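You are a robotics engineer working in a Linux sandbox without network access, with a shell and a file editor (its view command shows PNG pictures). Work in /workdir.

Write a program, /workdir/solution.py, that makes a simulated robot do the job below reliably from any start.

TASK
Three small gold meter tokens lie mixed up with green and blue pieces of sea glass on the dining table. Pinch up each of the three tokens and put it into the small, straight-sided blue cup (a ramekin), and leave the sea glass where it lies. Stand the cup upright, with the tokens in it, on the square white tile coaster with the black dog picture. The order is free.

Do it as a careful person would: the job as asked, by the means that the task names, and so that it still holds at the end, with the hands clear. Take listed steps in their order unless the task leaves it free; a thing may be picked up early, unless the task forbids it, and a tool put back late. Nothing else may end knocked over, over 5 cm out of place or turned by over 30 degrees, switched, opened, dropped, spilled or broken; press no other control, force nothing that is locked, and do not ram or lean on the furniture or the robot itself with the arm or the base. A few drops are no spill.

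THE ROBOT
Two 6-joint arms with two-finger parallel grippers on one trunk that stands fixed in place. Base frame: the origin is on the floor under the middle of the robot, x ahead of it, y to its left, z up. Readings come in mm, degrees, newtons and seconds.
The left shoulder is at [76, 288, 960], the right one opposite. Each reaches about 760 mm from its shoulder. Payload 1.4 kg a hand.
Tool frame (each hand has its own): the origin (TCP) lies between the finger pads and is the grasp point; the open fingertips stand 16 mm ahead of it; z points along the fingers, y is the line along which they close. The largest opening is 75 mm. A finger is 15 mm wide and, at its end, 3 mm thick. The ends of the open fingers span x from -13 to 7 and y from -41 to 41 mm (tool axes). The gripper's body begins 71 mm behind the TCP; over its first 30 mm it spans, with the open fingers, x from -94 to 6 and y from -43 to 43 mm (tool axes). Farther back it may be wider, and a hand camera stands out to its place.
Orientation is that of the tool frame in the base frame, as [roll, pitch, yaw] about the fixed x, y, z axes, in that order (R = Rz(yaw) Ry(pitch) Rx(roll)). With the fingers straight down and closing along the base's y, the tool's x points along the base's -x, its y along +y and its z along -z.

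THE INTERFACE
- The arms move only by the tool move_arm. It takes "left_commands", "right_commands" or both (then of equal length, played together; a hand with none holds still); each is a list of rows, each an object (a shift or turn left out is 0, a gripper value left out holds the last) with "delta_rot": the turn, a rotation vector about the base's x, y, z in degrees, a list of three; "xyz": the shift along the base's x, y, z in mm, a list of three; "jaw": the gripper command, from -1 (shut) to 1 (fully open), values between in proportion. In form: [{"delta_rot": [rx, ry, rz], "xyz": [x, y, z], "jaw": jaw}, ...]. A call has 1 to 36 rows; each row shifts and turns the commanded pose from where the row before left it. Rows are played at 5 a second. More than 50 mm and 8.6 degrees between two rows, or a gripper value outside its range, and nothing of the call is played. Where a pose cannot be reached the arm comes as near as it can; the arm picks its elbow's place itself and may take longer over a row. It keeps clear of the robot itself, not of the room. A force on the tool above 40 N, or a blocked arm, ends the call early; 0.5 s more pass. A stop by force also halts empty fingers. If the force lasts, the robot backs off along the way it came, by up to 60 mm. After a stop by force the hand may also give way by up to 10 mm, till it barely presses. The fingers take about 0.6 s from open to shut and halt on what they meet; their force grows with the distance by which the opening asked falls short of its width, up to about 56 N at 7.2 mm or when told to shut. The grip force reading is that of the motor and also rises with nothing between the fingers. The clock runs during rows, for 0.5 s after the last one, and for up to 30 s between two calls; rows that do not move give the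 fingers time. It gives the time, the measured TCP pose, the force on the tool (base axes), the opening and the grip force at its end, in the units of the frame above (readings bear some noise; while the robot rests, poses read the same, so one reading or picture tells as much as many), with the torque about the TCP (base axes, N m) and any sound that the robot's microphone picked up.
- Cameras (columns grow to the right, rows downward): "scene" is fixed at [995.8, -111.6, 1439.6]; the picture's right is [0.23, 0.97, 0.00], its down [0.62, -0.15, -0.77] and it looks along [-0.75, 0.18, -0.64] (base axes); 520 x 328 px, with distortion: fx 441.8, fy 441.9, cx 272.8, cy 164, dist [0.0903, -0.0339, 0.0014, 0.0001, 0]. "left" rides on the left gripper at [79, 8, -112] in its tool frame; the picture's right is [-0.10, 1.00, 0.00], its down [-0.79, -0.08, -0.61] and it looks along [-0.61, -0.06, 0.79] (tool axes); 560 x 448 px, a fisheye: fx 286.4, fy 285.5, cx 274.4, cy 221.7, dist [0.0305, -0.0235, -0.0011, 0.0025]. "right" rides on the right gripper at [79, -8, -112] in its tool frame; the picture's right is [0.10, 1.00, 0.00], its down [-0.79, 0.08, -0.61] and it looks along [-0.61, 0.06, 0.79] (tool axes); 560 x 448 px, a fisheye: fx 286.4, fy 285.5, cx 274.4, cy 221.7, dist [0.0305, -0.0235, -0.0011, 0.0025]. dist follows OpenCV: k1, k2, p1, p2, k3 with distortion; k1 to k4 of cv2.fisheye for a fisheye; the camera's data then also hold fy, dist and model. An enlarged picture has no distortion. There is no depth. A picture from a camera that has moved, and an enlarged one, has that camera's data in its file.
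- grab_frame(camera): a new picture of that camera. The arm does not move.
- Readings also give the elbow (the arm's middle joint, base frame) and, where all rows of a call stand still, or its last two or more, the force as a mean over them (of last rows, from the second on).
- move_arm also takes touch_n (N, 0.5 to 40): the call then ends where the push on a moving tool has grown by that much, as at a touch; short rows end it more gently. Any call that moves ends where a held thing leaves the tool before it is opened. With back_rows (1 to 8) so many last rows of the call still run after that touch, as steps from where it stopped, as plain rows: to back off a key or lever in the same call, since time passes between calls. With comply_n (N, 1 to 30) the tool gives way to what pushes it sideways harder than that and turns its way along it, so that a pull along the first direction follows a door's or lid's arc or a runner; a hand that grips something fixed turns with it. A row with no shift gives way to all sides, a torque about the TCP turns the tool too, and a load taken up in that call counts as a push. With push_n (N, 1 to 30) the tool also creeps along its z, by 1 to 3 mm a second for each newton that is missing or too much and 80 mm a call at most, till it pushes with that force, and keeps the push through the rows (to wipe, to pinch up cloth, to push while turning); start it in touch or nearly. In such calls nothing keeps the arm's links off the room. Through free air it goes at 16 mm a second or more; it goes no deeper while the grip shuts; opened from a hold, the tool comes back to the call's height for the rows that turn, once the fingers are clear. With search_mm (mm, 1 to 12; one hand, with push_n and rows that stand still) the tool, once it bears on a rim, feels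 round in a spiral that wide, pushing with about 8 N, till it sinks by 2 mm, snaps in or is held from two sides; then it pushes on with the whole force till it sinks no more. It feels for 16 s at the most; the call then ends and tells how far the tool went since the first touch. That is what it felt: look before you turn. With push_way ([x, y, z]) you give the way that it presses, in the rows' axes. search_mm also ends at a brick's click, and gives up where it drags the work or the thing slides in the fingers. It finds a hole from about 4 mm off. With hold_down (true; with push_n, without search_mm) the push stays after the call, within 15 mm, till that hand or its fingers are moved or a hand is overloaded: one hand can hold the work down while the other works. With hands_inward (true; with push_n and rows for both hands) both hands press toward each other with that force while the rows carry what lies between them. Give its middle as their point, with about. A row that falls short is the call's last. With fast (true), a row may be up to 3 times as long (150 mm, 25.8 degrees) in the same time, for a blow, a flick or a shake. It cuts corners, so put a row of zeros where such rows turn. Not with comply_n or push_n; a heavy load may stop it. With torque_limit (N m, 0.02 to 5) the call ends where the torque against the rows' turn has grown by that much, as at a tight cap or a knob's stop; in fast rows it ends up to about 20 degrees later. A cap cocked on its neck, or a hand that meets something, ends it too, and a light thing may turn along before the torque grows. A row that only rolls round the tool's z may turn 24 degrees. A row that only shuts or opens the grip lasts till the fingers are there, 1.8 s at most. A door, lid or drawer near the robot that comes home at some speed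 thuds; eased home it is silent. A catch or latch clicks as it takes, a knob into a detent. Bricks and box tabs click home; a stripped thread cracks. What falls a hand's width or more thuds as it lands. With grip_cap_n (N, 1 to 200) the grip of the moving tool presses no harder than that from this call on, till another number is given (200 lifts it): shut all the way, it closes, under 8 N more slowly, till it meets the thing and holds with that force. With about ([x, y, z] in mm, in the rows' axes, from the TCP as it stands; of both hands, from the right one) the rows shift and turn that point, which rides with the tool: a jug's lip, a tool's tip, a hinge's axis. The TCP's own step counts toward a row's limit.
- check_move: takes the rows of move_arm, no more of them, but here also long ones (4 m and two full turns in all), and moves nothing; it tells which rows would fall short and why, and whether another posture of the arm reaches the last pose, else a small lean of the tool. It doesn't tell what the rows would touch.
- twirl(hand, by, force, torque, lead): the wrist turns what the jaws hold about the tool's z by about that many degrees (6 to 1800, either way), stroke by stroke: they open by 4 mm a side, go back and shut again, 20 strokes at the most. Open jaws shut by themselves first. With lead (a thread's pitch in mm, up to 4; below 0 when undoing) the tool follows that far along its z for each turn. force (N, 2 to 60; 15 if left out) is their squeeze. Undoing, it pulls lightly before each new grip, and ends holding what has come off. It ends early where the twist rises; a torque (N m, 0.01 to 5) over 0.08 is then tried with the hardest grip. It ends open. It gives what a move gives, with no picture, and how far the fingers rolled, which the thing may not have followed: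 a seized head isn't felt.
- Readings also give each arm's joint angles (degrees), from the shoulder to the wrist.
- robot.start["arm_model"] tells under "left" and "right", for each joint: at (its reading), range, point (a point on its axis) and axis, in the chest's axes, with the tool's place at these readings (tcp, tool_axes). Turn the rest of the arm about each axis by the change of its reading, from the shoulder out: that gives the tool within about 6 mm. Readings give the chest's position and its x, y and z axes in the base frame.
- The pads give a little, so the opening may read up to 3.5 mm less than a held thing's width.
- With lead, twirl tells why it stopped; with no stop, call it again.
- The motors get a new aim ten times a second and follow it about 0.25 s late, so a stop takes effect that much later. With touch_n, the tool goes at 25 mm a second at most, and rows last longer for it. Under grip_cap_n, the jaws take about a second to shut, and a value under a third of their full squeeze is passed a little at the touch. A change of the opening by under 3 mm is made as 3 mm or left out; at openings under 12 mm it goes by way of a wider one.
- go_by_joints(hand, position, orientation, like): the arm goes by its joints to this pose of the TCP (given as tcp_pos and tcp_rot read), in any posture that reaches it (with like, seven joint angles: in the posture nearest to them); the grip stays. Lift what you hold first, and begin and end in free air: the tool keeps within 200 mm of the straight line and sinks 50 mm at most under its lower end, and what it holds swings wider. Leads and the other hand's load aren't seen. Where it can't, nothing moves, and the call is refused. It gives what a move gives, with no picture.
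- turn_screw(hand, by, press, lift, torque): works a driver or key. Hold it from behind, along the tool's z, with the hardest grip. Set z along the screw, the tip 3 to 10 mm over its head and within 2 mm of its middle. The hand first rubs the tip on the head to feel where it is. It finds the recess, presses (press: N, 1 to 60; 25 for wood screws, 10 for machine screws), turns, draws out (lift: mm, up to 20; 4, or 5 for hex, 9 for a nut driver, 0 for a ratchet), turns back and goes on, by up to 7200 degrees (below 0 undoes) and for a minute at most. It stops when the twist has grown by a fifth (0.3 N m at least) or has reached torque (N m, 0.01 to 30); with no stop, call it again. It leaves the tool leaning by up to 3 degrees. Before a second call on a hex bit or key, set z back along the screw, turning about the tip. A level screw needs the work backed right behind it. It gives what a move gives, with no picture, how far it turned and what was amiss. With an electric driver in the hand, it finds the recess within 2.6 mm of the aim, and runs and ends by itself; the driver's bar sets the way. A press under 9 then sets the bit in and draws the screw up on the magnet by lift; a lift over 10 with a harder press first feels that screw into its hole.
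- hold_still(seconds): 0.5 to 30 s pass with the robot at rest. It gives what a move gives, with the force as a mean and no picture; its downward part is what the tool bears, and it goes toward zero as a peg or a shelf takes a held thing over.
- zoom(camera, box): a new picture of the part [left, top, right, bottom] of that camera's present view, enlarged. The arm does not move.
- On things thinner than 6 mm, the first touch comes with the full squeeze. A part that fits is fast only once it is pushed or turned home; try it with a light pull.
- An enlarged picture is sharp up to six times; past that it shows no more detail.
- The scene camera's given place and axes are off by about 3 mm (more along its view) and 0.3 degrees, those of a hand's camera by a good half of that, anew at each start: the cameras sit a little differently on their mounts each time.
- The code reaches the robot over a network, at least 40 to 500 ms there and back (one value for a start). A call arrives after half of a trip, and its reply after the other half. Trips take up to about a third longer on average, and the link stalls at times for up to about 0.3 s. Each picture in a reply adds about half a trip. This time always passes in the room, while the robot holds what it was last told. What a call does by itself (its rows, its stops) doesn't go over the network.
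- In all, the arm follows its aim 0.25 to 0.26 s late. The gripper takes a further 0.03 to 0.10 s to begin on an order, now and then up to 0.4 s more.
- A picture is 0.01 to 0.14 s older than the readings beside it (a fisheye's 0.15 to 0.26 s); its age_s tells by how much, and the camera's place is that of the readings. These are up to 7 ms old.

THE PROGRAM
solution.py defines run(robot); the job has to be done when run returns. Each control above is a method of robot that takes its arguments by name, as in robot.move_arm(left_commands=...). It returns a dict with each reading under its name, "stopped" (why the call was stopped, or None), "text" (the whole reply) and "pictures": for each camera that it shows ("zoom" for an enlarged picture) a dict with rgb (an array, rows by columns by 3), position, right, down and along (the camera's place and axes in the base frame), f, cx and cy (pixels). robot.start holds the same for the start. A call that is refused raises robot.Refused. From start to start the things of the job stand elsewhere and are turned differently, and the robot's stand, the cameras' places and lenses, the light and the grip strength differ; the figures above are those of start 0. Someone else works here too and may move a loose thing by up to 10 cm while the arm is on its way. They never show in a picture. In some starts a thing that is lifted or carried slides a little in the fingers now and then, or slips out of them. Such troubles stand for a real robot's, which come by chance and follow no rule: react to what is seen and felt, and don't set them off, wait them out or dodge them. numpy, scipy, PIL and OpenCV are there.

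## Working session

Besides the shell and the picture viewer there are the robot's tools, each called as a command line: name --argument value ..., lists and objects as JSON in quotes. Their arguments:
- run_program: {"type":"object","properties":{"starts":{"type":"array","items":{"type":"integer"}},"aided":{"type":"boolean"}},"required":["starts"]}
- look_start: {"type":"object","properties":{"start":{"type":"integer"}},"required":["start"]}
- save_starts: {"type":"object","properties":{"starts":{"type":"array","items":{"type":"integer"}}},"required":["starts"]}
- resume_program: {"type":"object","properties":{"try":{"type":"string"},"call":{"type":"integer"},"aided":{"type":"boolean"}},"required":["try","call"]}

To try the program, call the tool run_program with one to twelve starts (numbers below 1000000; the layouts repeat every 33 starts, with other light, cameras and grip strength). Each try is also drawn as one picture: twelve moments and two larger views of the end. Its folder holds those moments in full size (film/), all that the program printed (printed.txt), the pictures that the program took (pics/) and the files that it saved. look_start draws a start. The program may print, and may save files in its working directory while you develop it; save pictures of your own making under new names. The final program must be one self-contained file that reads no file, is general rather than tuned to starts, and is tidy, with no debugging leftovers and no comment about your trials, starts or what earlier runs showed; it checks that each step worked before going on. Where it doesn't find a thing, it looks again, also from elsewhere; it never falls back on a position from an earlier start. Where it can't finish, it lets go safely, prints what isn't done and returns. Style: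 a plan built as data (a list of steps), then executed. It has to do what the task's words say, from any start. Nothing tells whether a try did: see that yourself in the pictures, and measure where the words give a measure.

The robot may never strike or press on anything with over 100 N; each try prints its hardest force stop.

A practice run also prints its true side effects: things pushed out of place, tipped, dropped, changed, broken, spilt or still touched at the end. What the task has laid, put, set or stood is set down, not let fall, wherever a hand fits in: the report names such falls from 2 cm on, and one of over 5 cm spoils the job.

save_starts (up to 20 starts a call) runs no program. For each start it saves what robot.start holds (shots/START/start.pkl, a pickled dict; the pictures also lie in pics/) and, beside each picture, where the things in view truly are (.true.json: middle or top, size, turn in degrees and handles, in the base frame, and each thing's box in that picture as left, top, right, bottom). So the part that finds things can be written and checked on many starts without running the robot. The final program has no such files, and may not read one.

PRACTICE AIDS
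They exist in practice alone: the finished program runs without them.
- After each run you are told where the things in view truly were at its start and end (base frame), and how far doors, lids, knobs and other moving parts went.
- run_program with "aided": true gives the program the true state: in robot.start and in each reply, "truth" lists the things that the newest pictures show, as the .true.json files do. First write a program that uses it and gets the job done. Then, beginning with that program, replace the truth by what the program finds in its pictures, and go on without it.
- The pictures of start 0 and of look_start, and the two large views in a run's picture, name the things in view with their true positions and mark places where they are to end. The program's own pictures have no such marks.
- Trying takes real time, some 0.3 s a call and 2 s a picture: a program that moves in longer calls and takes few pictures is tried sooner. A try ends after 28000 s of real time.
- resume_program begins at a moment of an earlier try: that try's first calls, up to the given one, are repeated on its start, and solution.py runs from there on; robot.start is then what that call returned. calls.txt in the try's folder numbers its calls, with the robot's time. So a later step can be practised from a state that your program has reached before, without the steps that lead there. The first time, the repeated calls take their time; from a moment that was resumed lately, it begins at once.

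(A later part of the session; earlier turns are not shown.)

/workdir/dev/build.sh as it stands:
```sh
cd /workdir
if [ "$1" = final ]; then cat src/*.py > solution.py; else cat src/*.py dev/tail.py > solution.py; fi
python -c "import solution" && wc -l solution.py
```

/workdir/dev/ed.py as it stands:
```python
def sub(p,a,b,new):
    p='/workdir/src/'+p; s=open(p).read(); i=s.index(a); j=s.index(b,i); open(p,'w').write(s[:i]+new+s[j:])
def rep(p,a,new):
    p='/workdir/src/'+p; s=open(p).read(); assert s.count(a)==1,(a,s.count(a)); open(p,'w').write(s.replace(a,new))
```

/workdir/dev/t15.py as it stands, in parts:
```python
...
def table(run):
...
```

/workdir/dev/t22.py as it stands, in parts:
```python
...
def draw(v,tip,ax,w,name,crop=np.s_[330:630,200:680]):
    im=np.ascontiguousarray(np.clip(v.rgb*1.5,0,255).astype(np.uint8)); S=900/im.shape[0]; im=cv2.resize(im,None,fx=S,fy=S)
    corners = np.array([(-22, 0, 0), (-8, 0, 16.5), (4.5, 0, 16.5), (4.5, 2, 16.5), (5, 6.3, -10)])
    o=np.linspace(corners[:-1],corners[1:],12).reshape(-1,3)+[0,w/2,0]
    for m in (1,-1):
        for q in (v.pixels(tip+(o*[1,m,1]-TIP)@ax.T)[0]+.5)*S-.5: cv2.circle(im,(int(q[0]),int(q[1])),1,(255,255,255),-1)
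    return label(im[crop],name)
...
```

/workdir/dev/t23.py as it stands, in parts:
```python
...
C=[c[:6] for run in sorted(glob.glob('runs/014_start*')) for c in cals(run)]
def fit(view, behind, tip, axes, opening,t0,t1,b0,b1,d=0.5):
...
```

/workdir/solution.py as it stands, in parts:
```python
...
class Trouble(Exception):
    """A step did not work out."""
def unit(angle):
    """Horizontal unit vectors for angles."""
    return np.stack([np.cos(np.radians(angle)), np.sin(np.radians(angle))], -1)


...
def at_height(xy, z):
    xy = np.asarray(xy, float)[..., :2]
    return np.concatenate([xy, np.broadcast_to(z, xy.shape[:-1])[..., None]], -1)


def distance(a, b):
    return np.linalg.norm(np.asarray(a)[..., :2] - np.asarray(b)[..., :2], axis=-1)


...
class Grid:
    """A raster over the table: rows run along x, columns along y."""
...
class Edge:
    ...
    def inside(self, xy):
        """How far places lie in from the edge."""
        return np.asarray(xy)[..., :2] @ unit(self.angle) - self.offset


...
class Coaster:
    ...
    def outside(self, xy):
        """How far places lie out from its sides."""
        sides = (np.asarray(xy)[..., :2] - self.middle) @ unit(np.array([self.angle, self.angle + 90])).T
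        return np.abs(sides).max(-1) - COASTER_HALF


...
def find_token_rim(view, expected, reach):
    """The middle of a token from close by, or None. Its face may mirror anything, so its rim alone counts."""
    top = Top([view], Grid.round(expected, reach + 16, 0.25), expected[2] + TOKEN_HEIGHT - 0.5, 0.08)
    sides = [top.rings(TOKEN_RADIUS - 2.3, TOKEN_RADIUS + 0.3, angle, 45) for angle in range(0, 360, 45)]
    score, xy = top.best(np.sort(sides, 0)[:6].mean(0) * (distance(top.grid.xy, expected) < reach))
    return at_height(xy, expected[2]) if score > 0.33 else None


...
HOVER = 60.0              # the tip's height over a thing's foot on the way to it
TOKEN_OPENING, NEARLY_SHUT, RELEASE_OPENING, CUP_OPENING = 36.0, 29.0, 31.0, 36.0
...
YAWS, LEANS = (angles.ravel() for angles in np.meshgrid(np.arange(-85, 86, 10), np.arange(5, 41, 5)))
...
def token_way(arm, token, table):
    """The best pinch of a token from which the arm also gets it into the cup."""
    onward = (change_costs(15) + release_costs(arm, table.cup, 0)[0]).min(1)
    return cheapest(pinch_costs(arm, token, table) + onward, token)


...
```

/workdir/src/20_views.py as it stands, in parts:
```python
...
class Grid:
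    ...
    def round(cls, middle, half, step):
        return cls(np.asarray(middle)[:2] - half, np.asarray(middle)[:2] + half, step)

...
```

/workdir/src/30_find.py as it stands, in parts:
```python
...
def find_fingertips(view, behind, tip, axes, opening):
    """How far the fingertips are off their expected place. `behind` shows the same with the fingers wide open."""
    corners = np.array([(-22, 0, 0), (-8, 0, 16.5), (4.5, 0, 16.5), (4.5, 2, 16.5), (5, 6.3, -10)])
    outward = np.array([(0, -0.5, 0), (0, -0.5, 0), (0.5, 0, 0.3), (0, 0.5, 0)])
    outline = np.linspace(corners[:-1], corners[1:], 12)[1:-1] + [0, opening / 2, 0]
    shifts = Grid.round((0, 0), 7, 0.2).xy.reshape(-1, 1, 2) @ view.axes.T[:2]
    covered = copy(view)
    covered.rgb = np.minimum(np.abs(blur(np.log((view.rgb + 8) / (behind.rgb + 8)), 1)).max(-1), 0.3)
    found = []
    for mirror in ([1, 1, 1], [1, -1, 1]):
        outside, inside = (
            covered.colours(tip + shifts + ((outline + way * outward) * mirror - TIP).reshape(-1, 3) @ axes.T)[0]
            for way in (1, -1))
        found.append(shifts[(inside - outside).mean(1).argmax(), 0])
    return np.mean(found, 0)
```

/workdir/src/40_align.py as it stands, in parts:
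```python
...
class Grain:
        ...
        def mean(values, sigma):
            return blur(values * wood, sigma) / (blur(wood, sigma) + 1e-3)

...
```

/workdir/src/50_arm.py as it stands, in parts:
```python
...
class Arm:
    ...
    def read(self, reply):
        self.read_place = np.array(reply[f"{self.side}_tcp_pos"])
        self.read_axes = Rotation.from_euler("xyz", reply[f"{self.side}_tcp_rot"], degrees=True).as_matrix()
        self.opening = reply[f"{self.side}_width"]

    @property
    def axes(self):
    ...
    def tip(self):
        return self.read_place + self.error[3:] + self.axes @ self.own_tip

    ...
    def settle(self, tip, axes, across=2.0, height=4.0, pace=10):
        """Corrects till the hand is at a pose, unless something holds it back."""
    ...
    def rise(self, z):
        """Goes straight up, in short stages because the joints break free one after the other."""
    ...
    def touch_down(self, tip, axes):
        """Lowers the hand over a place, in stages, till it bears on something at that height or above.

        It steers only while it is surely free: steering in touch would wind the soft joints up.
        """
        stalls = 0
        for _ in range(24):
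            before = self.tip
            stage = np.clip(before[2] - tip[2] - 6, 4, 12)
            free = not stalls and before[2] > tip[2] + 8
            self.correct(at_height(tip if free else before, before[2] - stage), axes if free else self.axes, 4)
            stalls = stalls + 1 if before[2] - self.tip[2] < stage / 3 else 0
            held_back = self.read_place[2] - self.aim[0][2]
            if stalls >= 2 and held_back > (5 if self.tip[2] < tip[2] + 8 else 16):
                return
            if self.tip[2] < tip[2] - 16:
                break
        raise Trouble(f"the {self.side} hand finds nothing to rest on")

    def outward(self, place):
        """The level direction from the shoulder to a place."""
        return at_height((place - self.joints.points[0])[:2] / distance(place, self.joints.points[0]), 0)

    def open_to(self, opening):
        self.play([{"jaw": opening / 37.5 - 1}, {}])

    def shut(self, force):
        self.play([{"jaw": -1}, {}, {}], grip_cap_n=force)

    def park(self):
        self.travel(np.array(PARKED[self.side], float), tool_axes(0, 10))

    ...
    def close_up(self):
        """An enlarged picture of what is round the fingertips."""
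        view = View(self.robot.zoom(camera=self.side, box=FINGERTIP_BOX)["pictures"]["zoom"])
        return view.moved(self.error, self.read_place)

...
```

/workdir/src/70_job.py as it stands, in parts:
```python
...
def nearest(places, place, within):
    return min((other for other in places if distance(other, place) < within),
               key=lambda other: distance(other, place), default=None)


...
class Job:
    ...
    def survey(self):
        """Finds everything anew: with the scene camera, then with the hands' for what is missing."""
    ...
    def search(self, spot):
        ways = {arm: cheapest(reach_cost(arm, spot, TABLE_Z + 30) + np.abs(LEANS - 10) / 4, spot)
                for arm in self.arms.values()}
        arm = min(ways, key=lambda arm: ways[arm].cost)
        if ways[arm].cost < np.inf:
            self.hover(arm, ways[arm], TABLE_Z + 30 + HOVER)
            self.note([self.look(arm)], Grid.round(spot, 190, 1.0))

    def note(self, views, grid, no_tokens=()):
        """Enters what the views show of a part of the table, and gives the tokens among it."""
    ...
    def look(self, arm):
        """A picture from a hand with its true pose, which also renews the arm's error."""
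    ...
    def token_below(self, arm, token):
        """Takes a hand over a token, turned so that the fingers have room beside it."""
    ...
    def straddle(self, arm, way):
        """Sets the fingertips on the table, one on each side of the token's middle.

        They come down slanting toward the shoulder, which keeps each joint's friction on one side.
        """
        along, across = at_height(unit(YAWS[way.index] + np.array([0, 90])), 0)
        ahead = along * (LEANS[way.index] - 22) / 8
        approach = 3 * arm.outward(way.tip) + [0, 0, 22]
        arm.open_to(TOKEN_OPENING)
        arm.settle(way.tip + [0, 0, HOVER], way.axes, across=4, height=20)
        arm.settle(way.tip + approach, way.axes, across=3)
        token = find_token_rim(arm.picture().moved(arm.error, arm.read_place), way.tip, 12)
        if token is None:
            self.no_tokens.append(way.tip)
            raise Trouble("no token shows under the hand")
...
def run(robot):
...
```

```bash
cd /workdir; cat > dev/t24.py <<'E'
exec(open('dev/t23.py').read().rsplit("if __name__",1)[0])
for p in [(3,7.3,0,0),(3.2,7.5,0,0),(3.2,7.5,0.3,0),(3.2,7.5,0,.5),(3.2,7.5,.3,.5),(3.2,7.5,-.3,0),(3.2,7.5,0,-.5),(3.2,7.8,0,0),(3,7.5,0,0)]:
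    F=np.array([fit(*c[1:],*p,.35) for c in C[::2]])
    print(p,'score %.3f'%F[...,2].mean(),'dv between fingers %.2f'%np.abs(F[:,0,1]-F[:,1,1]).mean(),F[...,1].mean(1))
import subprocess
Z={}
for l in subprocess.run('python dev/pin.py 014',shell=True,capture_output=True,text=True).stdout.split('\n'):
    if ' z' in l: w=l.split(); Z.setdefault(w[0]+w[2],[]).append(float(re.search(r' z *(\S+)',l).group(1)))
for c in C:
    F=fit(*c[1:],3.2,7.5,0,0,.35); print(c[0],c[5],'sep %.2f'%(F[0,0]-F[1,0]),'v',F[:,1],'z',np.median(Z.get(c[0],[np.nan])),c[1].lens['f'])
E
python dev/t24.py
```

```text
(3, 7.3, 0, 0) score 0.205 dv between fingers 0.20 [-1.9  1.4  0.7 -0.6 -0.3 -0.  -0.5  2.7 -1.5 -1.8]
(3.2, 7.5, 0, 0) score 0.207 dv between fingers 0.17 [-1.9  1.4  0.8 -0.5 -0.3  0.1 -0.   2.8 -1.4 -1.8]
(3.2, 7.5, 0.3, 0) score 0.203 dv between fingers 0.21 [-1.9  1.4  0.8 -0.6 -0.3  0.1 -0.4  2.7 -1.4 -1.8]
(3.2, 7.5, 0, 0.5) score 0.201 dv between fingers 0.12 [-1.9  1.4  0.7 -0.5 -0.3  0.1 -0.2  2.8 -1.5 -1.8]
(3.2, 7.5, 0.3, 0.5) score 0.197 dv between fingers 0.21 [-1.9  1.3  0.7 -0.6 -0.3 -0.  -0.5  2.7 -1.5 -1.9]
(3.2, 7.5, -0.3, 0) score 0.202 dv between fingers 0.15 [-1.9  1.4  0.8 -0.5 -0.2  0.1 -0.   2.8 -1.4 -1.8]
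(3.2, 7.5, 0, -0.5) score 0.192 dv between fingers 0.13 [-1.9  1.4  0.8 -0.5 -0.2  0.1 -0.   2.7 -1.4 -1.7]
(3.2, 7.8, 0, 0) score 0.205 dv between fingers 0.14 [-1.9  1.5  0.8 -0.5 -0.2  0.1 -0.   2.8 -1.4 -1.8]
(3, 7.5, 0, 0) score 0.207 dv between fingers 0.13 [-1.9  1.4  0.7 -0.5 -0.3  0.1 -0.1  2.8 -1.4 -1.8]
114r 29.0 sep 1.40 v [-1.9 -1.9] z nan 985.7
114l 29.4 sep -0.70 v [-2.  -2.2] z 0.45 985.7
116r 29.4 sep -0.60 v [1.4 1.5] z 0.5 985.7
116l 28.6 sep 0.10 v [-1.9 -1.7] z 1.1 985.7
118r 29.4 sep -0.90 v [0.7 0.9] z nan 985.7
118l 29.4 sep 0.00 v [-3.  -3.4] z -0.8500000000000001 985.7
119r 29.3 sep 0.80 v [-0.4 -0.6] z -4.0 985.7
119l 29.3 sep -0.60 v [0.1 0.2] z -0.8 985.7
120r 29.2 sep 0.40 v [-0.3 -0.2] z -1.4 985.7
120l 29.3 sep -0.30 v [-1.8 -1.8] z 2.2 985.7
121r 29.1 sep 0.40 v [0.1 0.1] z -6.300000000000001 985.7
121l 28.9 sep 0.50 v [-0.3 -0.2] z -1.9 985.7
122l 28.5 sep 0.30 v [-0.3  0.3] z 0.8 985.7
122r 29.1 sep 0.10 v [1.2 1.3] z 1.25 985.7
123r 29.4 sep 0.20 v [2.7 2.9] z -1.05 985.7
123l 29.4 sep -0.40 v [-0.2 -0.1] z 1.65 985.7
128r 28.6 sep 0.30 v [-1.4 -1.4] z -0.6000000000000001 985.7
128l 28.8 sep 0.80 v [0.1 0.3] z -2.8499999999999996 985.7
129l 29.4 sep 0.40 v [-1.9 -1.6] z -1.9 985.7
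129r 29.2 sep 0.30 v [0.5 0.8] z -0.2 985.7
```

```bash
cd /workdir; cat > dev/t25.py <<'E'
exec(open('dev/t23.py').read().rsplit("if __name__",1)[0])
import subprocess
D={c[0]:fit(*c[1:],3.1,7.5,0,0,.35)[:,1].mean()-(find_fingertips(*c[1:])@c[1].axes)[1] for c in C}
R=[]
for l in subprocess.run('python dev/pin.py 014',shell=True,capture_output=True,text=True).stdout.split('\n'):
    if 'SHUT' in l:
        w=l.split(); lean=float(w[4][1:]); a=float(re.search(r'tip-tok\( *(\S+)',l).group(1)); sh=float(re.search(r'SHUT\( *(\S+)',l).group(1))
        dith=float(re.search(r'dith\( *(\S+)',l).group(1)); lag=float(re.search(r'lag\( *(\S+)',l).group(1))
        R.append((lean,round(a+D[w[0]+w[2]]/np.cos(np.radians(30+lean)),1),sh,lag,w[0]+w[2],w[1],l.split('SHUT')[1].split(')')[1][:6]))
for r in sorted(R): print(*r)
E
python dev/t25.py
```

```text
10.0 -1.9 0.2 2.8 122l 18  w22.8
15.0 -2.7 -0.1 3.2 118l 83  w22.8
15.0 -1.9 0.8 1.7 128l 118  w23.8
15.0 -1.7 0.8 1.0 118l 48  w23.5
15.0 -1.6 0.5 1.5 128r 17  w22.9
15.0 -1.5 0.6 2.9 129l 17  w23.7
15.0 -1.3 0.5 0.8 120l 82  w23.8
15.0 0.1 0.5 2.8 116r 32  w22.9
15.0 0.5 0.2 0.9 121r 36  w23.4
15.0 0.6 0.1 1.8 121r 140  w22.8
15.0 1.0 0.4 2.9 123r 18  w23.2
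15.0 1.1 0.4 2.7 120r 33  w22.8
15.0 3.1 1.1 2.4 114l 115  w22.8
15.0 4.0 1.0 3.5 114l 44  w22.8
15.0 4.1 0.6 1.1 114l 81  w22.8
20.0 -1.2 2.4 2.3 120l 117  w22.8
20.0 -0.7 0.7 2.2 119l 130  w22.8
20.0 -0.3 2.8 3.2 128r 55  w23.1
20.0 -0.1 0.6 2.8 119r 68  w22.8
20.0 0.1 0.2 1.6 122l 68  w22.8
20.0 1.1 2.9 2.9 129l 71  w22.8
20.0 2.0 2.8 0.2 121r 93  w0.0 
20.0 3.0 1.1 2.4 123r 54  w23.2
25.0 -1.6 1.8 1.7 121l 184  w23.6
25.0 -1.5 3.4 -1.4 116l 128  w22.6
25.0 -1.3 2.3 3.3 118l 120  w22.8
25.0 -0.2 1.6 -1.5 123l 109  w23.0
25.0 0.0 4.5 3.3 120r 157  w23.2
25.0 1.2 0.3 2.4 119r 190  w22.8
25.0 1.8 3.6 3.3 116r 69  w23.7
25.0 3.1 3.5 3.7 129r 113  w22.8
25.0 3.7 -0.1 2.4 122r 122  w23.4
```

```bash
cd /workdir; cat > /tmp/e.py <<'E'
exec(open('dev/ed.py').read())
rep('30_find.py','(4.5, 2, 16.5), (5, 6.3, -10)])','(4.5, 3.1, 16.5), (5, 7.5, -10)])')
rep('30_find.py','outward = np.array([(0, -0.5, 0), (0, -0.5, 0), (0.5, 0, 0.3), (0, 0.5, 0)])','outward = 0.35 * np.array([(0, -1, 0), (0, -1, 0), (1, 0, 0.6), (0, 1, 0)])')
rep('50_arm.py','''        self.opening = reply[f"{self.side}_width"]
''','''        self.opening = reply[f"{self.side}_width"]
        self.support = reply[f"{self.side}_wrist_force"][2]
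''')
E
python /tmp/e.py; python dev/t22.py 014_start121 014_start120 014_start114 014_start122 014_start123 014_start129
cat > dev/t26.py <<'E'
# per touch_down: the z drop, Fz and held_back of each stage
import sys,glob,re,numpy as np
P=lambda l:np.array(eval(re.search(r'\[.*?\]',l).group()))
for d in sorted(sum([glob.glob('/workdir/runs/%s*'%a) for a in sys.argv[1:]],[])):
    L=open(d+'/notes.txt').read().split('\n'); cur=''
    for i,l in enumerate(L):
        if '== ' in l: cur=l
        if '> touch_down' in l:
            g=P(l); j=i+1; T=[]
            while ' tip ' in L[j]: T.append(L[j]); j+=1
            T=T[:-1]
            if len(T)<2: continue
            F=[P(t.split(' F ')[1])[2] for t in T]
            if F[-1]<5 or max(F[:-2],default=0)>3: print(d.split('start')[-1],l.split()[0],cur.split()[2],' '.join('%.1f/%.0f/%.0f'%(P(t)[2]-g[2],f,P(t.split('lag')[1])[2]) for t,f in zip(T,F)))
E
python dev/t26.py 012 014
```

```text
100 14 pinch_token 7.0/0/4 5.4/1/6 1.8/1/6 -0.3/4/8 -0.4/6/12 -0.5/6/16
100 131 stand_cup 10.4/-0/-0 6.8/2/0 3.6/1/1 0.7/2/2 -0.3/4/5 -1.1/3/8
102 98 pinch_token 4.5/0/2 3.8/1/5 2.4/2/8 1.3/2/11 1.1/4/14
103 117 pinch_token 13.5/2/9 2.6/1/5 2.2/3/9 1.9/4/13
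104 27 pinch_token 11.8/2/6 5.8/1/6 2.2/4/6 2.0/4/10 1.8/8/14
104 149 stand_cup 10.6/-1/1 5.2/-0/0 0.8/0/0 -1.4/2/2 -1.8/4/5 -2.8/4/8
105 13 pinch_token 9.6/2/6 4.9/1/5 2.6/4/7 2.4/5/10 2.2/8/14
105 48 pinch_token 9.1/1/4 4.4/1/4 3.2/2/6 3.0/4/10
105 104 pinch_token 6.4/0/0 5.4/0/3 5.0/1/7
106 43 pinch_token 11.1/2/5 6.5/0/5 3.7/1/7 1.8/4/9 1.6/4/12 1.3/6/16
106 217 stand_cup 19.4/1/2 6.8/0/2 3.2/0/2 -0.6/0/2 -0.8/2/6 -1.5/4/9
107 30 pinch_token 13.4/1/7 4.0/2/5 1.1/2/6 -0.7/4/9 -0.9/6/12 -1.1/7/16
107 120 pinch_token 13.0/2/5 4.6/1/3 1.3/1/4 -1.9/2/5 -4.5/4/6 -4.8/6/10 -5.0/9/14
107 137 pinch_token 12.8/1/4 6.1/3/4 0.4/1/3 -2.9/1/3 -4.6/4/6 -4.8/6/10 -5.0/10/13
107 185 stand_cup 12.0/0/1 6.1/-0/1 3.0/1/2 2.6/1/6 1.8/4/9
108 13 pinch_token 10.5/0/6 6.9/2/7 3.9/2/8 1.0/5/9 0.8/7/13 0.5/7/17
109 48 pinch_token 9.4/2/7 6.5/2/8 1.8/2/8 1.6/4/11 1.4/4/15
109 63 pinch_token 13.8/1/2 9.5/1/6 5.9/0/6 2.6/1/7 1.6/3/10 1.4/4/13
110 15 pinch_token 15.3/1/8 6.3/2/8 4.9/4/10 4.7/5/14 4.4/7/18
110 106 pinch_token 11.0/2/6 5.9/2/6 4.9/3/8 4.7/4/12
110 121 pinch_token 8.4/-0/1 6.8/2/4 5.7/2/7 4.7/3/10
110 135 pinch_token 9.2/1/5 6.4/1/6 4.8/3/9 4.5/3/12 4.3/4/16
110 152 pinch_token 13.2/1/8 5.2/1/7 4.7/3/11 4.5/4/15
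110 166 pinch_token 11.5/1/5 7.0/1/6 4.6/1/8 4.4/4/12 4.1/4/16
110 195 pinch_token 7.5/0/6 5.4/1/8 5.2/3/12 4.9/4/16
110 274 stand_cup 10.8/0/-4 9.5/1/-0 4.9/0/-1 -0.4/1/-2 -3.4/1/-1 -4.1/2/2 -3.8/3/6
112 14 pinch_token 9.5/2/5 6.1/1/6 0.8/2/5 0.6/4/8 0.3/4/12
112 51 pinch_token 4.5/-0/-1 2.6/-0/1 1.5/0/4 0.5/2/7
112 130 stand_cup 15.4/-2/-4 10.4/0/0 4.8/-1/-1 2.0/0/0 -0.5/1/2 -0.8/2/5 -1.3/4/9
113 63 pinch_token 10.4/1/8 4.3/1/6 3.9/3/10 3.8/4/14
114 44 pinch_token 10.5/2/-7 7.2/1/2 3.1/1/2 1.4/4/4 1.2/5/8 0.9/6/12
114 115 pinch_token 11.2/1/-7 6.3/2/-0 2.1/1/1 0.3/4/3 -0.1/7/6 -0.5/8/10
114 163 stand_cup 13.3/0/-15 3.7/-0/-12 1.3/1/-8 1.0/2/-4 1.1/3/0 0.8/4/4
116 32 pinch_token 12.1/1/-7 6.3/2/-1 2.6/2/2 0.9/4/4 0.6/6/8 0.4/8/12
116 69 pinch_token 8.9/2/-6 4.5/-1/2 3.3/2/4 1.8/4/7 1.5/6/11 1.3/7/14
116 128 pinch_token 10.4/1/-5 2.6/1/-1 1.5/2/2 1.4/3/6
119 19 pinch_token 9.9/2/-4 2.1/-0/-0 -0.6/1/1 -2.9/2/3 -3.6/2/6 -3.9/4/10
119 35 pinch_token 2.3/0/-13 2.3/2/-1 2.0/1/3
119 171 pinch_token 20.1/-1/-10 14.1/2/-4 3.6/2/-3 2.6/2/4 -0.4/2/5 -3.9/4/6 -4.1/5/10 -4.3/5/13
119 190 pinch_token 10.7/2/-3 5.7/2/4 1.8/2/5 -2.1/1/5 -3.6/4/7 -3.9/5/11 -4.0/7/15
119 236 stand_cup 13.8/0/-11 7.4/0/-6 3.2/2/-2 2.4/2/1 1.5/4/4
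120 202 stand_cup 20.1/1/-12 9.6/0/-10 3.7/1/-4 3.5/2/-1 3.3/3/3
121 232 stand_cup 15.8/-1/-13 7.9/0/-9 3.8/0/-3 1.2/2/-2 0.6/4/2 -0.3/4/5
122 108 pinch_token 3.7/0/-11 1.9/1/-1 1.5/3/3 1.2/4/7
122 122 pinch_token 8.7/1/-4 5.5/2/4 1.7/2/4 1.4/3/8 1.0/4/12
122 168 stand_cup 9.5/-0/-10 4.6/0/-2 2.3/-0/-1 -1.7/-0/-1 -2.9/1/2 -3.2/3/6
123 54 pinch_token 15.9/2/-4 6.2/2/-2 1.7/2/4 -1.1/4/5 -1.3/4/9 -1.5/6/13
123 96 pinch_token 1.8/-0/-15 1.6/2/-4 1.5/1/0 1.3/4/4
123 109 pinch_token 1.7/1/-11 1.6/2/1 1.3/3/4
123 156 stand_cup 17.5/-0/-12 7.5/0/-10 4.2/0/-2 3.8/2/2 3.6/3/6
128 55 pinch_token 7.2/1/-7 4.6/2/2 2.1/2/4 -0.3/4/5 -0.4/4/9 -0.8/5/13
128 164 stand_cup 16.5/-1/-15 10.7/0/-9 5.5/-0/-4 0.2/0/-4 -1.7/1/-2 -2.6/1/1 -3.2/2/4
129 113 pinch_token 12.3/2/-4 4.0/0/-1 2.2/2/4 0.1/4/6 -0.1/5/10 -0.4/5/13
129 163 stand_cup 22.4/-0/-14 11.4/1/-13 6.4/-1/-6 1.4/-0/-5 -0.2/0/-3 -0.1/3/1 -0.7/4/4
```

View /tmp/v.png

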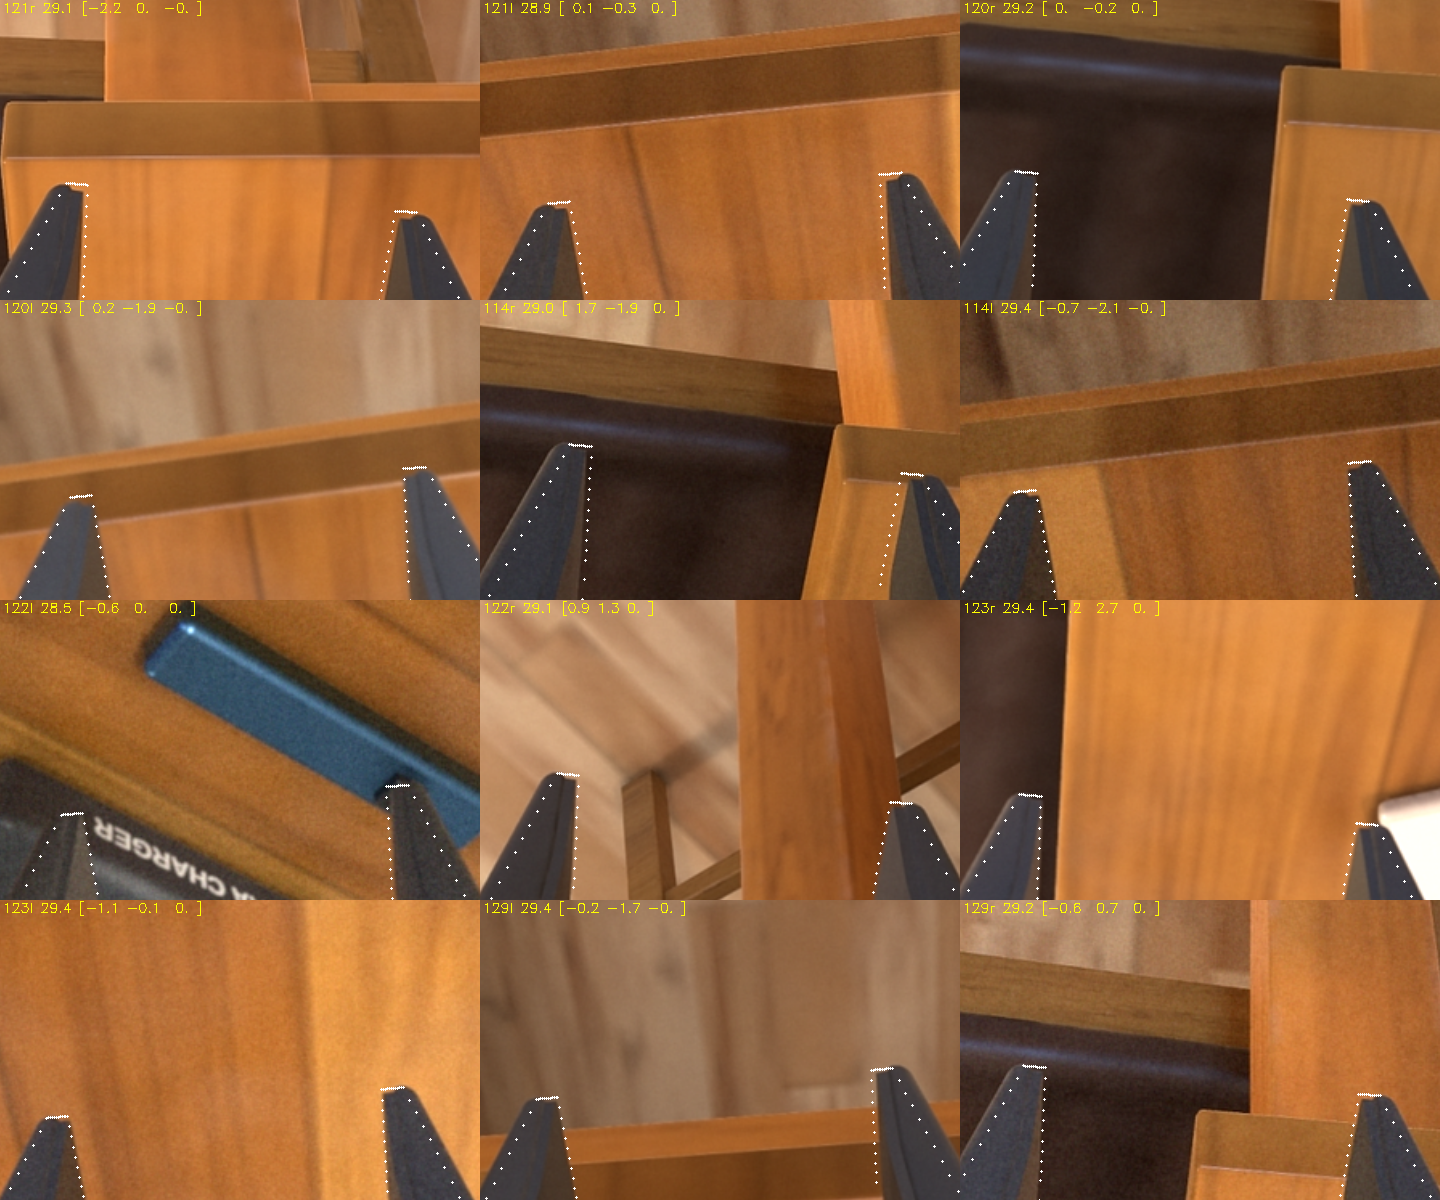

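```bash
cd /workdir; cat > /tmp/e.py <<'E'
exec(open('dev/ed.py').read())
rep('50_arm.py','''            held_back = self.read_place[2] - self.aim[0][2]
            if stalls >= 2 and held_back > (5 if self.tip[2] < tip[2] + 8 else 16):
                return
''','''            held_back = self.read_place[2] - self.aim[0][2] > (5 if self.tip[2] < tip[2] + 8 else 16)
            if held_back and stalls >= (2 if self.support > 3.5 else 5):
                return
''')
rep('70_job.py','ahead = along * (LEANS[way.index] - 22) / 8','ahead = along * (LEANS[way.index] - 35) / 10')
E
python /tmp/e.py
cat > dev/exp8.py <<'E'

def run(robot):
    job=Job(robot); job.survey(); T=job.table
    token=max(T.tokens,key=lambda t:min([distance(t,T.cup)-50,T.edge.inside(t),T.coaster.outside(t)]+[distance(t,o) for o in T.glass+T.tokens if o is not t]))
    arm=min(job.arms.values(),key=lambda a:token_way(a,token,T).cost)
    base=pinch_costs; out=open('window.txt','w')
    for lean,off in [(l,o) for o in (-2,-4,1,-6,3) for l in (20,25,30)]:
        globals()['pinch_costs']=lambda *a:base(*a)+100*(LEANS!=lean)
        try:
            way=job.token_below(arm,token); token=way.tip
            if T.edge.inside(token)<25: break
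            along,across=at_height(unit(YAWS[way.index]+np.array([0,90])),0)
            approach=3*arm.outward(way.tip)+[0,0,22]
            arm.open_to(TOKEN_OPENING); arm.settle(way.tip+[0,0,HOVER],way.axes,across=4,height=20)
            target=token+along*(off+globals().get('BIAS',0))
            for k in range(2):
                arm.settle(target+approach,way.axes,across=3); arm.touch_down(target,way.axes); arm.open_to(NEARLY_SHUT)
                seen=find_token_rim(arm.close_up(),arm.tip,14)
                if seen is None: raise Trouble('unseen')
                d=arm.tip-seen
                if abs(d@along-off)<1.5 or k: break
                target=at_height(arm.tip-d+along*off,token[2]); arm.open_to(TOKEN_OPENING); arm.rise(token[2]+30)
            globals()['BIAS']=(target-token)@along-d@along
            t0=arm.tip; res='ok'
            try:
                arm.shut(25); t1=arm.tip; w=arm.opening
                if w<19: raise Trouble('shut')
                arm.rise(790)
                if arm.opening<19: raise Trouble('lift')
                arm.touch_down(t0,way.axes)
            except Trouble as e: res='LOST '+str(e)[-30:]; t1=arm.tip; w=arm.opening
            print('lean %d along %.1f across %.1f shift %.1f dz %.1f w %.1f %s'%(LEANS[way.index],d@along,d@across,(t1-t0)@along,t1[2]-t0[2],w,res),file=out,flush=True)
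            arm.open_to(TOKEN_OPENING); arm.rise(815)
            if res!='ok':
                token=nearest(job.note([job.look(arm)],Grid.round(token,170,1.0)),token,60)
                if token is None: break
        except Trouble as e:
            print('trouble',e,file=out,flush=True); arm.open_to(TOKEN_OPENING); arm.rise(815)
    job.park()
E
cat src/*.py dev/exp8.py dev/tail.py > solution.py; python -c "import solution"
```

```text
(no output)
```

run_program --starts '[121,120,129,116]'

```text
start 121: the program ran to its end; ended at 322 s after 267 calls; force stops 0; side effects: none; picture: runs/016_start121/film.png
truly, at the start (base frame, mm): meter token middle [414.0, 25.0, 751.0], turned 60.0 degrees; ramekin middle [530.0, -40.0, 771.0], turned 180.0 degrees; meter token middle [453.0, -32.0, 751.0], turned 117.0 degrees; meter token middle [542.0, 39.0, 751.0], turned -4.0 degrees; tile coaster middle [476.0, -172.0, 754.0], turned 130.0 degrees; sea glass middle [449.0, 110.0, 754.0], turned 180.0 degrees; sea glass middle [591.0, 60.0, 754.0], turned 180.0 degrees; sea glass middle [621.0, -80.0, 754.0], turned 180.0 degrees
truly, at the end (base frame, mm): meter token middle [414.0, 25.0, 751.0], turned 60.0 degrees; ramekin middle [530.0, -40.0, 771.0], turned 180.0 degrees; meter token middle [453.0, -32.0, 751.0], turned 117.0 degrees; meter token middle [589.0, 6.0, 751.0], turned 12.0 degrees; tile coaster middle [476.0, -172.0, 754.0], turned 130.0 degrees; sea glass middle [449.0, 110.0, 754.0], turned 180.0 degrees
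truly, parts that move: back charger bay slides from 0 (shut) to 0 (open) mm: -0 at the start, -0 to -0 on the way, -0 at the end; front charger bay slides from 0 (shut) to 0 (open) mm: -0 at the start, -0 to -0 on the way, -0 at the end; remote control battery flap turns from 0 (shut) to 125 (open) degrees: -0 at the start, -0 to -0 on the way, -0 at the end; lighter switch slides from 0 (shut) to 10 (open) mm: 0 at the start, 0 to 0 on the way, 0 at the end

start 120: the program ran to its end; ended at 803 s after 682 calls; force stops 0; side effects: none; picture: runs/016_start120/film.png
truly, at the start (base frame, mm): meter token middle [411.0, -56.0, 751.0], turned 114.0 degrees; ramekin middle [517.0, -8.0, 771.0], turned 171.0 degrees; meter token middle [413.0, 52.0, 751.0], turned 124.0 degrees; meter token middle [549.0, 83.0, 751.0], turned -102.0 degrees; tile coaster middle [486.0, -163.0, 754.0], turned 164.0 degrees; sea glass middle [449.0, 160.0, 754.0], turned 180.0 degrees; sea glass middle [591.0, 110.0, 754.0], turned 180.0 degrees; sea glass middle [621.0, -30.0, 754.0], turned 180.0 degrees
truly, at the end (base frame, mm): meter token middle [411.0, -56.0, 751.0], turned 114.0 degrees; ramekin middle [517.0, -8.0, 771.0], turned 171.0 degrees; meter token middle [413.0, 52.0, 751.0], turned 124.0 degrees; meter token middle [598.0, 50.0, 751.0], turned -98.0 degrees; tile coaster middle [486.0, -163.0, 754.0], turned 164.0 degrees; sea glass middle [449.0, 160.0, 754.0], turned 180.0 degrees
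truly, parts that move: back charger bay slides from 0 (shut) to 0 (open) mm: -0 at the start, -0 to -0 on the way, -0 at the end; front charger bay slides from 0 (shut) to 0 (open) mm: -0 at the start, -0 to -0 on the way, -0 at the end; remote control battery flap turns from 0 (shut) to 125 (open) degrees: -0 at the start, -0 to -0 on the way, -0 at the end; lighter switch slides from 0 (shut) to 10 (open) mm: 0 at the start, 0 to 0 on the way, 0 at the end

start 129: the program ran to its end; ended at 796 s after 642 calls; force stops 0; side effects: none; picture: runs/016_start129/film.png
truly, at the start (base frame, mm): meter token middle [499.0, -2.0, 751.0], turned 27.0 degrees; ramekin middle [563.0, 25.0, 771.0], turned -175.0 degrees; meter token middle [473.0, 85.0, 751.0], turned 62.0 degrees; meter token middle [559.0, 218.0, 751.0], turned 58.0 degrees; tile coaster middle [525.0, -193.0, 754.0], turned 96.0 degrees; sea glass middle [499.0, 160.0, 754.0], turned 180.0 degrees; sea glass middle [641.0, 110.0, 754.0], turned 180.0 degrees
truly, at the end (base frame, mm): meter token middle [499.0, -2.0, 751.0], turned 27.0 degrees; ramekin middle [563.0, 25.0, 771.0], turned -175.0 degrees; meter token middle [473.0, 85.0, 751.0], turned 62.0 degrees; meter token middle [577.0, 203.0, 751.0], turned 46.0 degrees; tile coaster middle [525.0, -193.0, 754.0], turned 96.0 degrees; sea glass middle [499.0, 160.0, 754.0], turned 180.0 degrees
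truly, parts that move: remote control battery flap turns from 0 (shut) to 125 (open) degrees: -0 at the start, -0 to -0 on the way, -0 at the end; lighter switch slides from 0 (shut) to 10 (open) mm: 0 at the start, 0 to 0 on the way, 0 at the end; remote control channel up button slides from 0 (shut) to 2 (open) mm: -0 at the start, -0 to -0 on the way, -0 at the end; remote control channel down button slides from 0 (shut) to 2 (open) mm: -0 at the start, -0 to -0 on the way, -0 at the end; front charger bay slides from 0 (shut) to 0 (open) mm: -0 at the start, -0 to -0 on the way, -0 at the end

start 116: the program ran to its end; ended at 796 s after 594 calls; force stops 0; side effects: none; picture: runs/016_start116/film.png
truly, at the start (base frame, mm): meter token middle [515.0, 32.0, 751.0], turned -54.0 degrees; ramekin middle [516.0, -46.0, 771.0], turned -12.0 degrees; meter token middle [416.0, -75.0, 751.0], turned -12.0 degrees; meter token middle [476.0, 34.0, 751.0], turned 12.0 degrees; tile coaster middle [480.0, -224.0, 754.0], turned 129.0 degrees; sea glass middle [449.0, 110.0, 754.0], turned 180.0 degrees; sea glass middle [621.0, -80.0, 754.0], turned 180.0 degrees; sea glass middle [591.0, 60.0, 754.0], turned 180.0 degrees
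truly, at the end (base frame, mm): meter token middle [538.0, 26.0, 751.0], turned -61.0 degrees; ramekin middle [516.0, -46.0, 771.0], turned -12.0 degrees; meter token middle [416.0, -75.0, 751.0], turned -12.0 degrees; meter token middle [561.0, 81.0, 751.0], turned 15.0 degrees; tile coaster middle [480.0, -224.0, 754.0], turned 129.0 degrees; sea glass middle [449.0, 110.0, 754.0], turned 180.0 degrees
truly, parts that move: back charger bay slides from 0 (shut) to 0 (open) mm: -0 at the start, -0 to -0 on the way, -0 at the end; front charger bay slides from 0 (shut) to 0 (open) mm: -0 at the start, -0 to -0 on the way, -0 at the end; remote control battery flap turns from 0 (shut) to 125 (open) degrees: -0 at the start, -0 to -0 on the way, -0 at the end; lighter switch slides from 0 (shut) to 10 (open) mm: 0 at the start, 0 to 0 on the way, 0 at the end
```

```bash
cd /workdir; sh dev/build.sh; for d in runs/016_*; do echo $d; cat $d/window.txt; done
```

```text
1193 solution.py
runs/016_start116
lean 20 along 0.4 across 1.5 shift 0.6 dz 0.1 w 23.7 ok
lean 25 along -2.6 across 0.9 shift 3.7 dz 0.4 w 22.6 ok
lean 30 along -2.6 across 0.5 shift 2.3 dz 0.4 w 22.6 ok
lean 20 along -3.1 across -0.2 shift 2.4 dz 0.4 w 22.9 ok
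lean 25 along -4.1 across 1.1 shift 6.1 dz 0.7 w 22.6 ok
lean 30 along 0.4 across -2.0 shift 2.1 dz 0.2 w 0.0 LOST shut
lean 30 along 0.9 across 0.4 shift 2.9 dz 0.3 w 22.6 ok
lean 30 along 2.0 across 0.4 shift 5.1 dz 0.8 w 22.9 ok
lean 30 along 1.3 across 1.2 shift 5.8 dz 0.4 w 22.9 ok
lean 35 along -2.7 across -1.6 shift 1.8 dz 0.4 w 0.0 LOST shut
lean 35 along -5.9 across -1.0 shift 4.1 dz 0.5 w 0.0 LOST shut
lean 40 along -4.1 across -2.3 shift 2.6 dz 0.2 w 0.0 LOST shut
lean 40 along 1.6 across -0.7 shift 1.5 dz 0.2 w 22.6 ok
trouble the token is not where it was
trouble the token is not where it was
runs/016_start120
lean 20 along -1.5 across -1.0 shift 3.1 dz 0.1 w 22.8 ok
lean 25 along -2.1 across -0.2 shift 5.4 dz 0.4 w 22.8 ok
lean 30 along -3.1 across -0.4 shift 3.1 dz 0.3 w 22.8 ok
lean 20 along -1.4 across 0.2 shift 1.0 dz 0.2 w 22.8 ok
lean 25 along -4.5 across -0.4 shift 3.6 dz 0.0 w 22.7 ok
lean 30 along -0.9 across -1.5 shift 2.6 dz 0.3 w 22.8 ok
lean 20 along 2.0 across 1.0 shift 3.6 dz 0.4 w 22.8 ok
lean 25 along 4.1 across -0.0 shift 0.8 dz 0.2 w 22.8 ok
lean 30 along -0.1 across 0.2 shift 4.1 dz 0.3 w 22.8 ok
lean 25 along -6.0 across 1.1 shift 5.0 dz 0.5 w 22.7 ok
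lean 25 along -6.0 across -0.8 shift 2.6 dz 0.1 w 22.7 ok
lean 30 along -4.7 across -1.1 shift 0.7 dz 0.0 w 22.7 ok
lean 30 along 4.8 across 0.9 shift 4.3 dz 0.6 w 0.0 LOST shut
lean 25 along 1.3 across -1.0 shift 1.8 dz 0.1 w 22.8 ok
lean 30 along 2.9 across 0.2 shift 3.8 dz 0.5 w 23.0 ok
runs/016_start121
lean 20 along 0.6 across -1.4 shift 1.5 dz 0.0 w 23.8 ok
lean 25 along -0.4 across -0.6 shift 3.4 dz 0.2 w 22.6 ok
lean 30 along -2.6 across 2.0 shift 3.2 dz 0.6 w 22.6 ok
lean 35 along -3.9 across 0.8 shift 3.9 dz 1.6 w 0.0 LOST shut
lean 35 along -4.1 across 1.6 shift 2.9 dz 1.8 w 0.0 LOST shut
lean 35 along -2.8 across -0.5 shift 2.1 dz 0.1 w 0.0 LOST shut
trouble the left hand has no way to its work
trouble the left hand has no way to its work
trouble the left hand has no way to its work
trouble the left hand has no way to its work
trouble the left hand has no way to its work
trouble the left hand has no way to its work
trouble the left hand has no way to its work
trouble the left hand has no way to its work
trouble the left hand has no way to its work
runs/016_start129
lean 20 along -3.5 across -2.5 shift 1.7 dz -0.1 w 22.8 ok
lean 25 along -1.3 across -0.1 shift 2.7 dz 0.3 w 22.8 ok
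lean 30 along -0.6 across 1.1 shift 2.0 dz -0.2 w 22.8 ok
lean 20 along -5.4 across -2.2 shift 3.9 dz 0.1 w 22.8 ok
lean 25 along -3.1 across 1.0 shift 0.3 dz 0.0 w 22.8 ok
lean 30 along -1.1 across -0.6 shift 3.0 dz -0.1 w 22.8 ok
lean 20 along 1.0 across -0.8 shift 0.7 dz -0.2 w 22.8 ok
lean 25 along 1.9 across 0.5 shift 1.0 dz 0.2 w 22.8 ok
lean 30 along 0.7 across 0.4 shift 3.9 dz 0.5 w 22.8 ok
lean 20 along -4.9 across -1.8 shift 0.6 dz 0.0 w 22.8 ok
lean 25 along -3.8 across -0.5 shift 2.3 dz 0.0 w 22.8 ok
lean 30 along -7.3 across -0.9 shift 5.4 dz 3.0 w 0.0 LOST shut
lean 20 along 2.3 across -1.7 shift 0.8 dz 0.0 w 22.8 ok
lean 25 along 7.3 across -0.1 shift 0.8 dz 0.0 w 0.8 LOST shut
lean 30 along 6.2 across 0.9 shift 3.5 dz 0.6 w 0.0 LOST shut
```

```bash
cd /workdir; cat > /tmp/e.py <<'E'
exec(open('dev/ed.py').read())
rep('70_job.py','ahead = along * (LEANS[way.index] - 35) / 10','ahead = along * np.interp(LEANS[way.index], [25, 40], [-1, 2])')
E
python /tmp/e.py
cat > dev/exp9.py <<'E'

_rng=np.random.default_rng(); _done=set()
def _once(n):
    if n in _done: return False
    _done.add(n); return True
def _shift(job,p,name):
    for _ in range(200):
        d=at_height(unit(_rng.uniform(0,360))*_rng.uniform(40,100),0)
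        q=at_height(p,750)+d
        if 380<q[0]<560 and abs(q[1])<260 and job.table.edge.inside(q)>45: break
    print('fake',name,np.round(d[:2])); return d
_p,_l,_g,_s=Job.pinch_token,Job.lay_token_in_cup,Job.grip_cup,Job.stand_cup
def p(s,arm,token):
    if s.in_cup==1 and _once('t'):
        for _ in range(30):
            new=token+_shift(s,token,'token')
            if distance(new,s.table.cup)>70 and s.table.coaster.outside(new)>15: break
        s.table.tokens=[t for t in s.table.tokens if distance(t,token)>12]+[new]; token=new
    _p(s,arm,token)
def l(s,arm,x):
    if s.in_cup==0 and _once('c'): s.table.cup=s.table.cup+_shift(s,s.table.cup,'cup')
    _l(s,arm,x)
def g(s,arm,x):
    if _once('g'): s.table.cup=s.table.cup+_shift(s,s.table.cup,'cup grip')
    _g(s,arm,x)
def st(s,arm,spot):
    if spot[2]>750 and _once('s'):
        d=_shift(s,spot,'coaster'); spot=spot+d; s.table.coaster=Coaster(spot[:2],s.table.coaster.angle)
    _s(s,arm,spot)
Job.pinch_token,Job.lay_token_in_cup,Job.grip_cup,Job.stand_cup=p,l,g,st
E
cat src/*.py dev/exp9.py dev/tail.py > solution.py; python -c "import solution"
```

```text
(no output)
```

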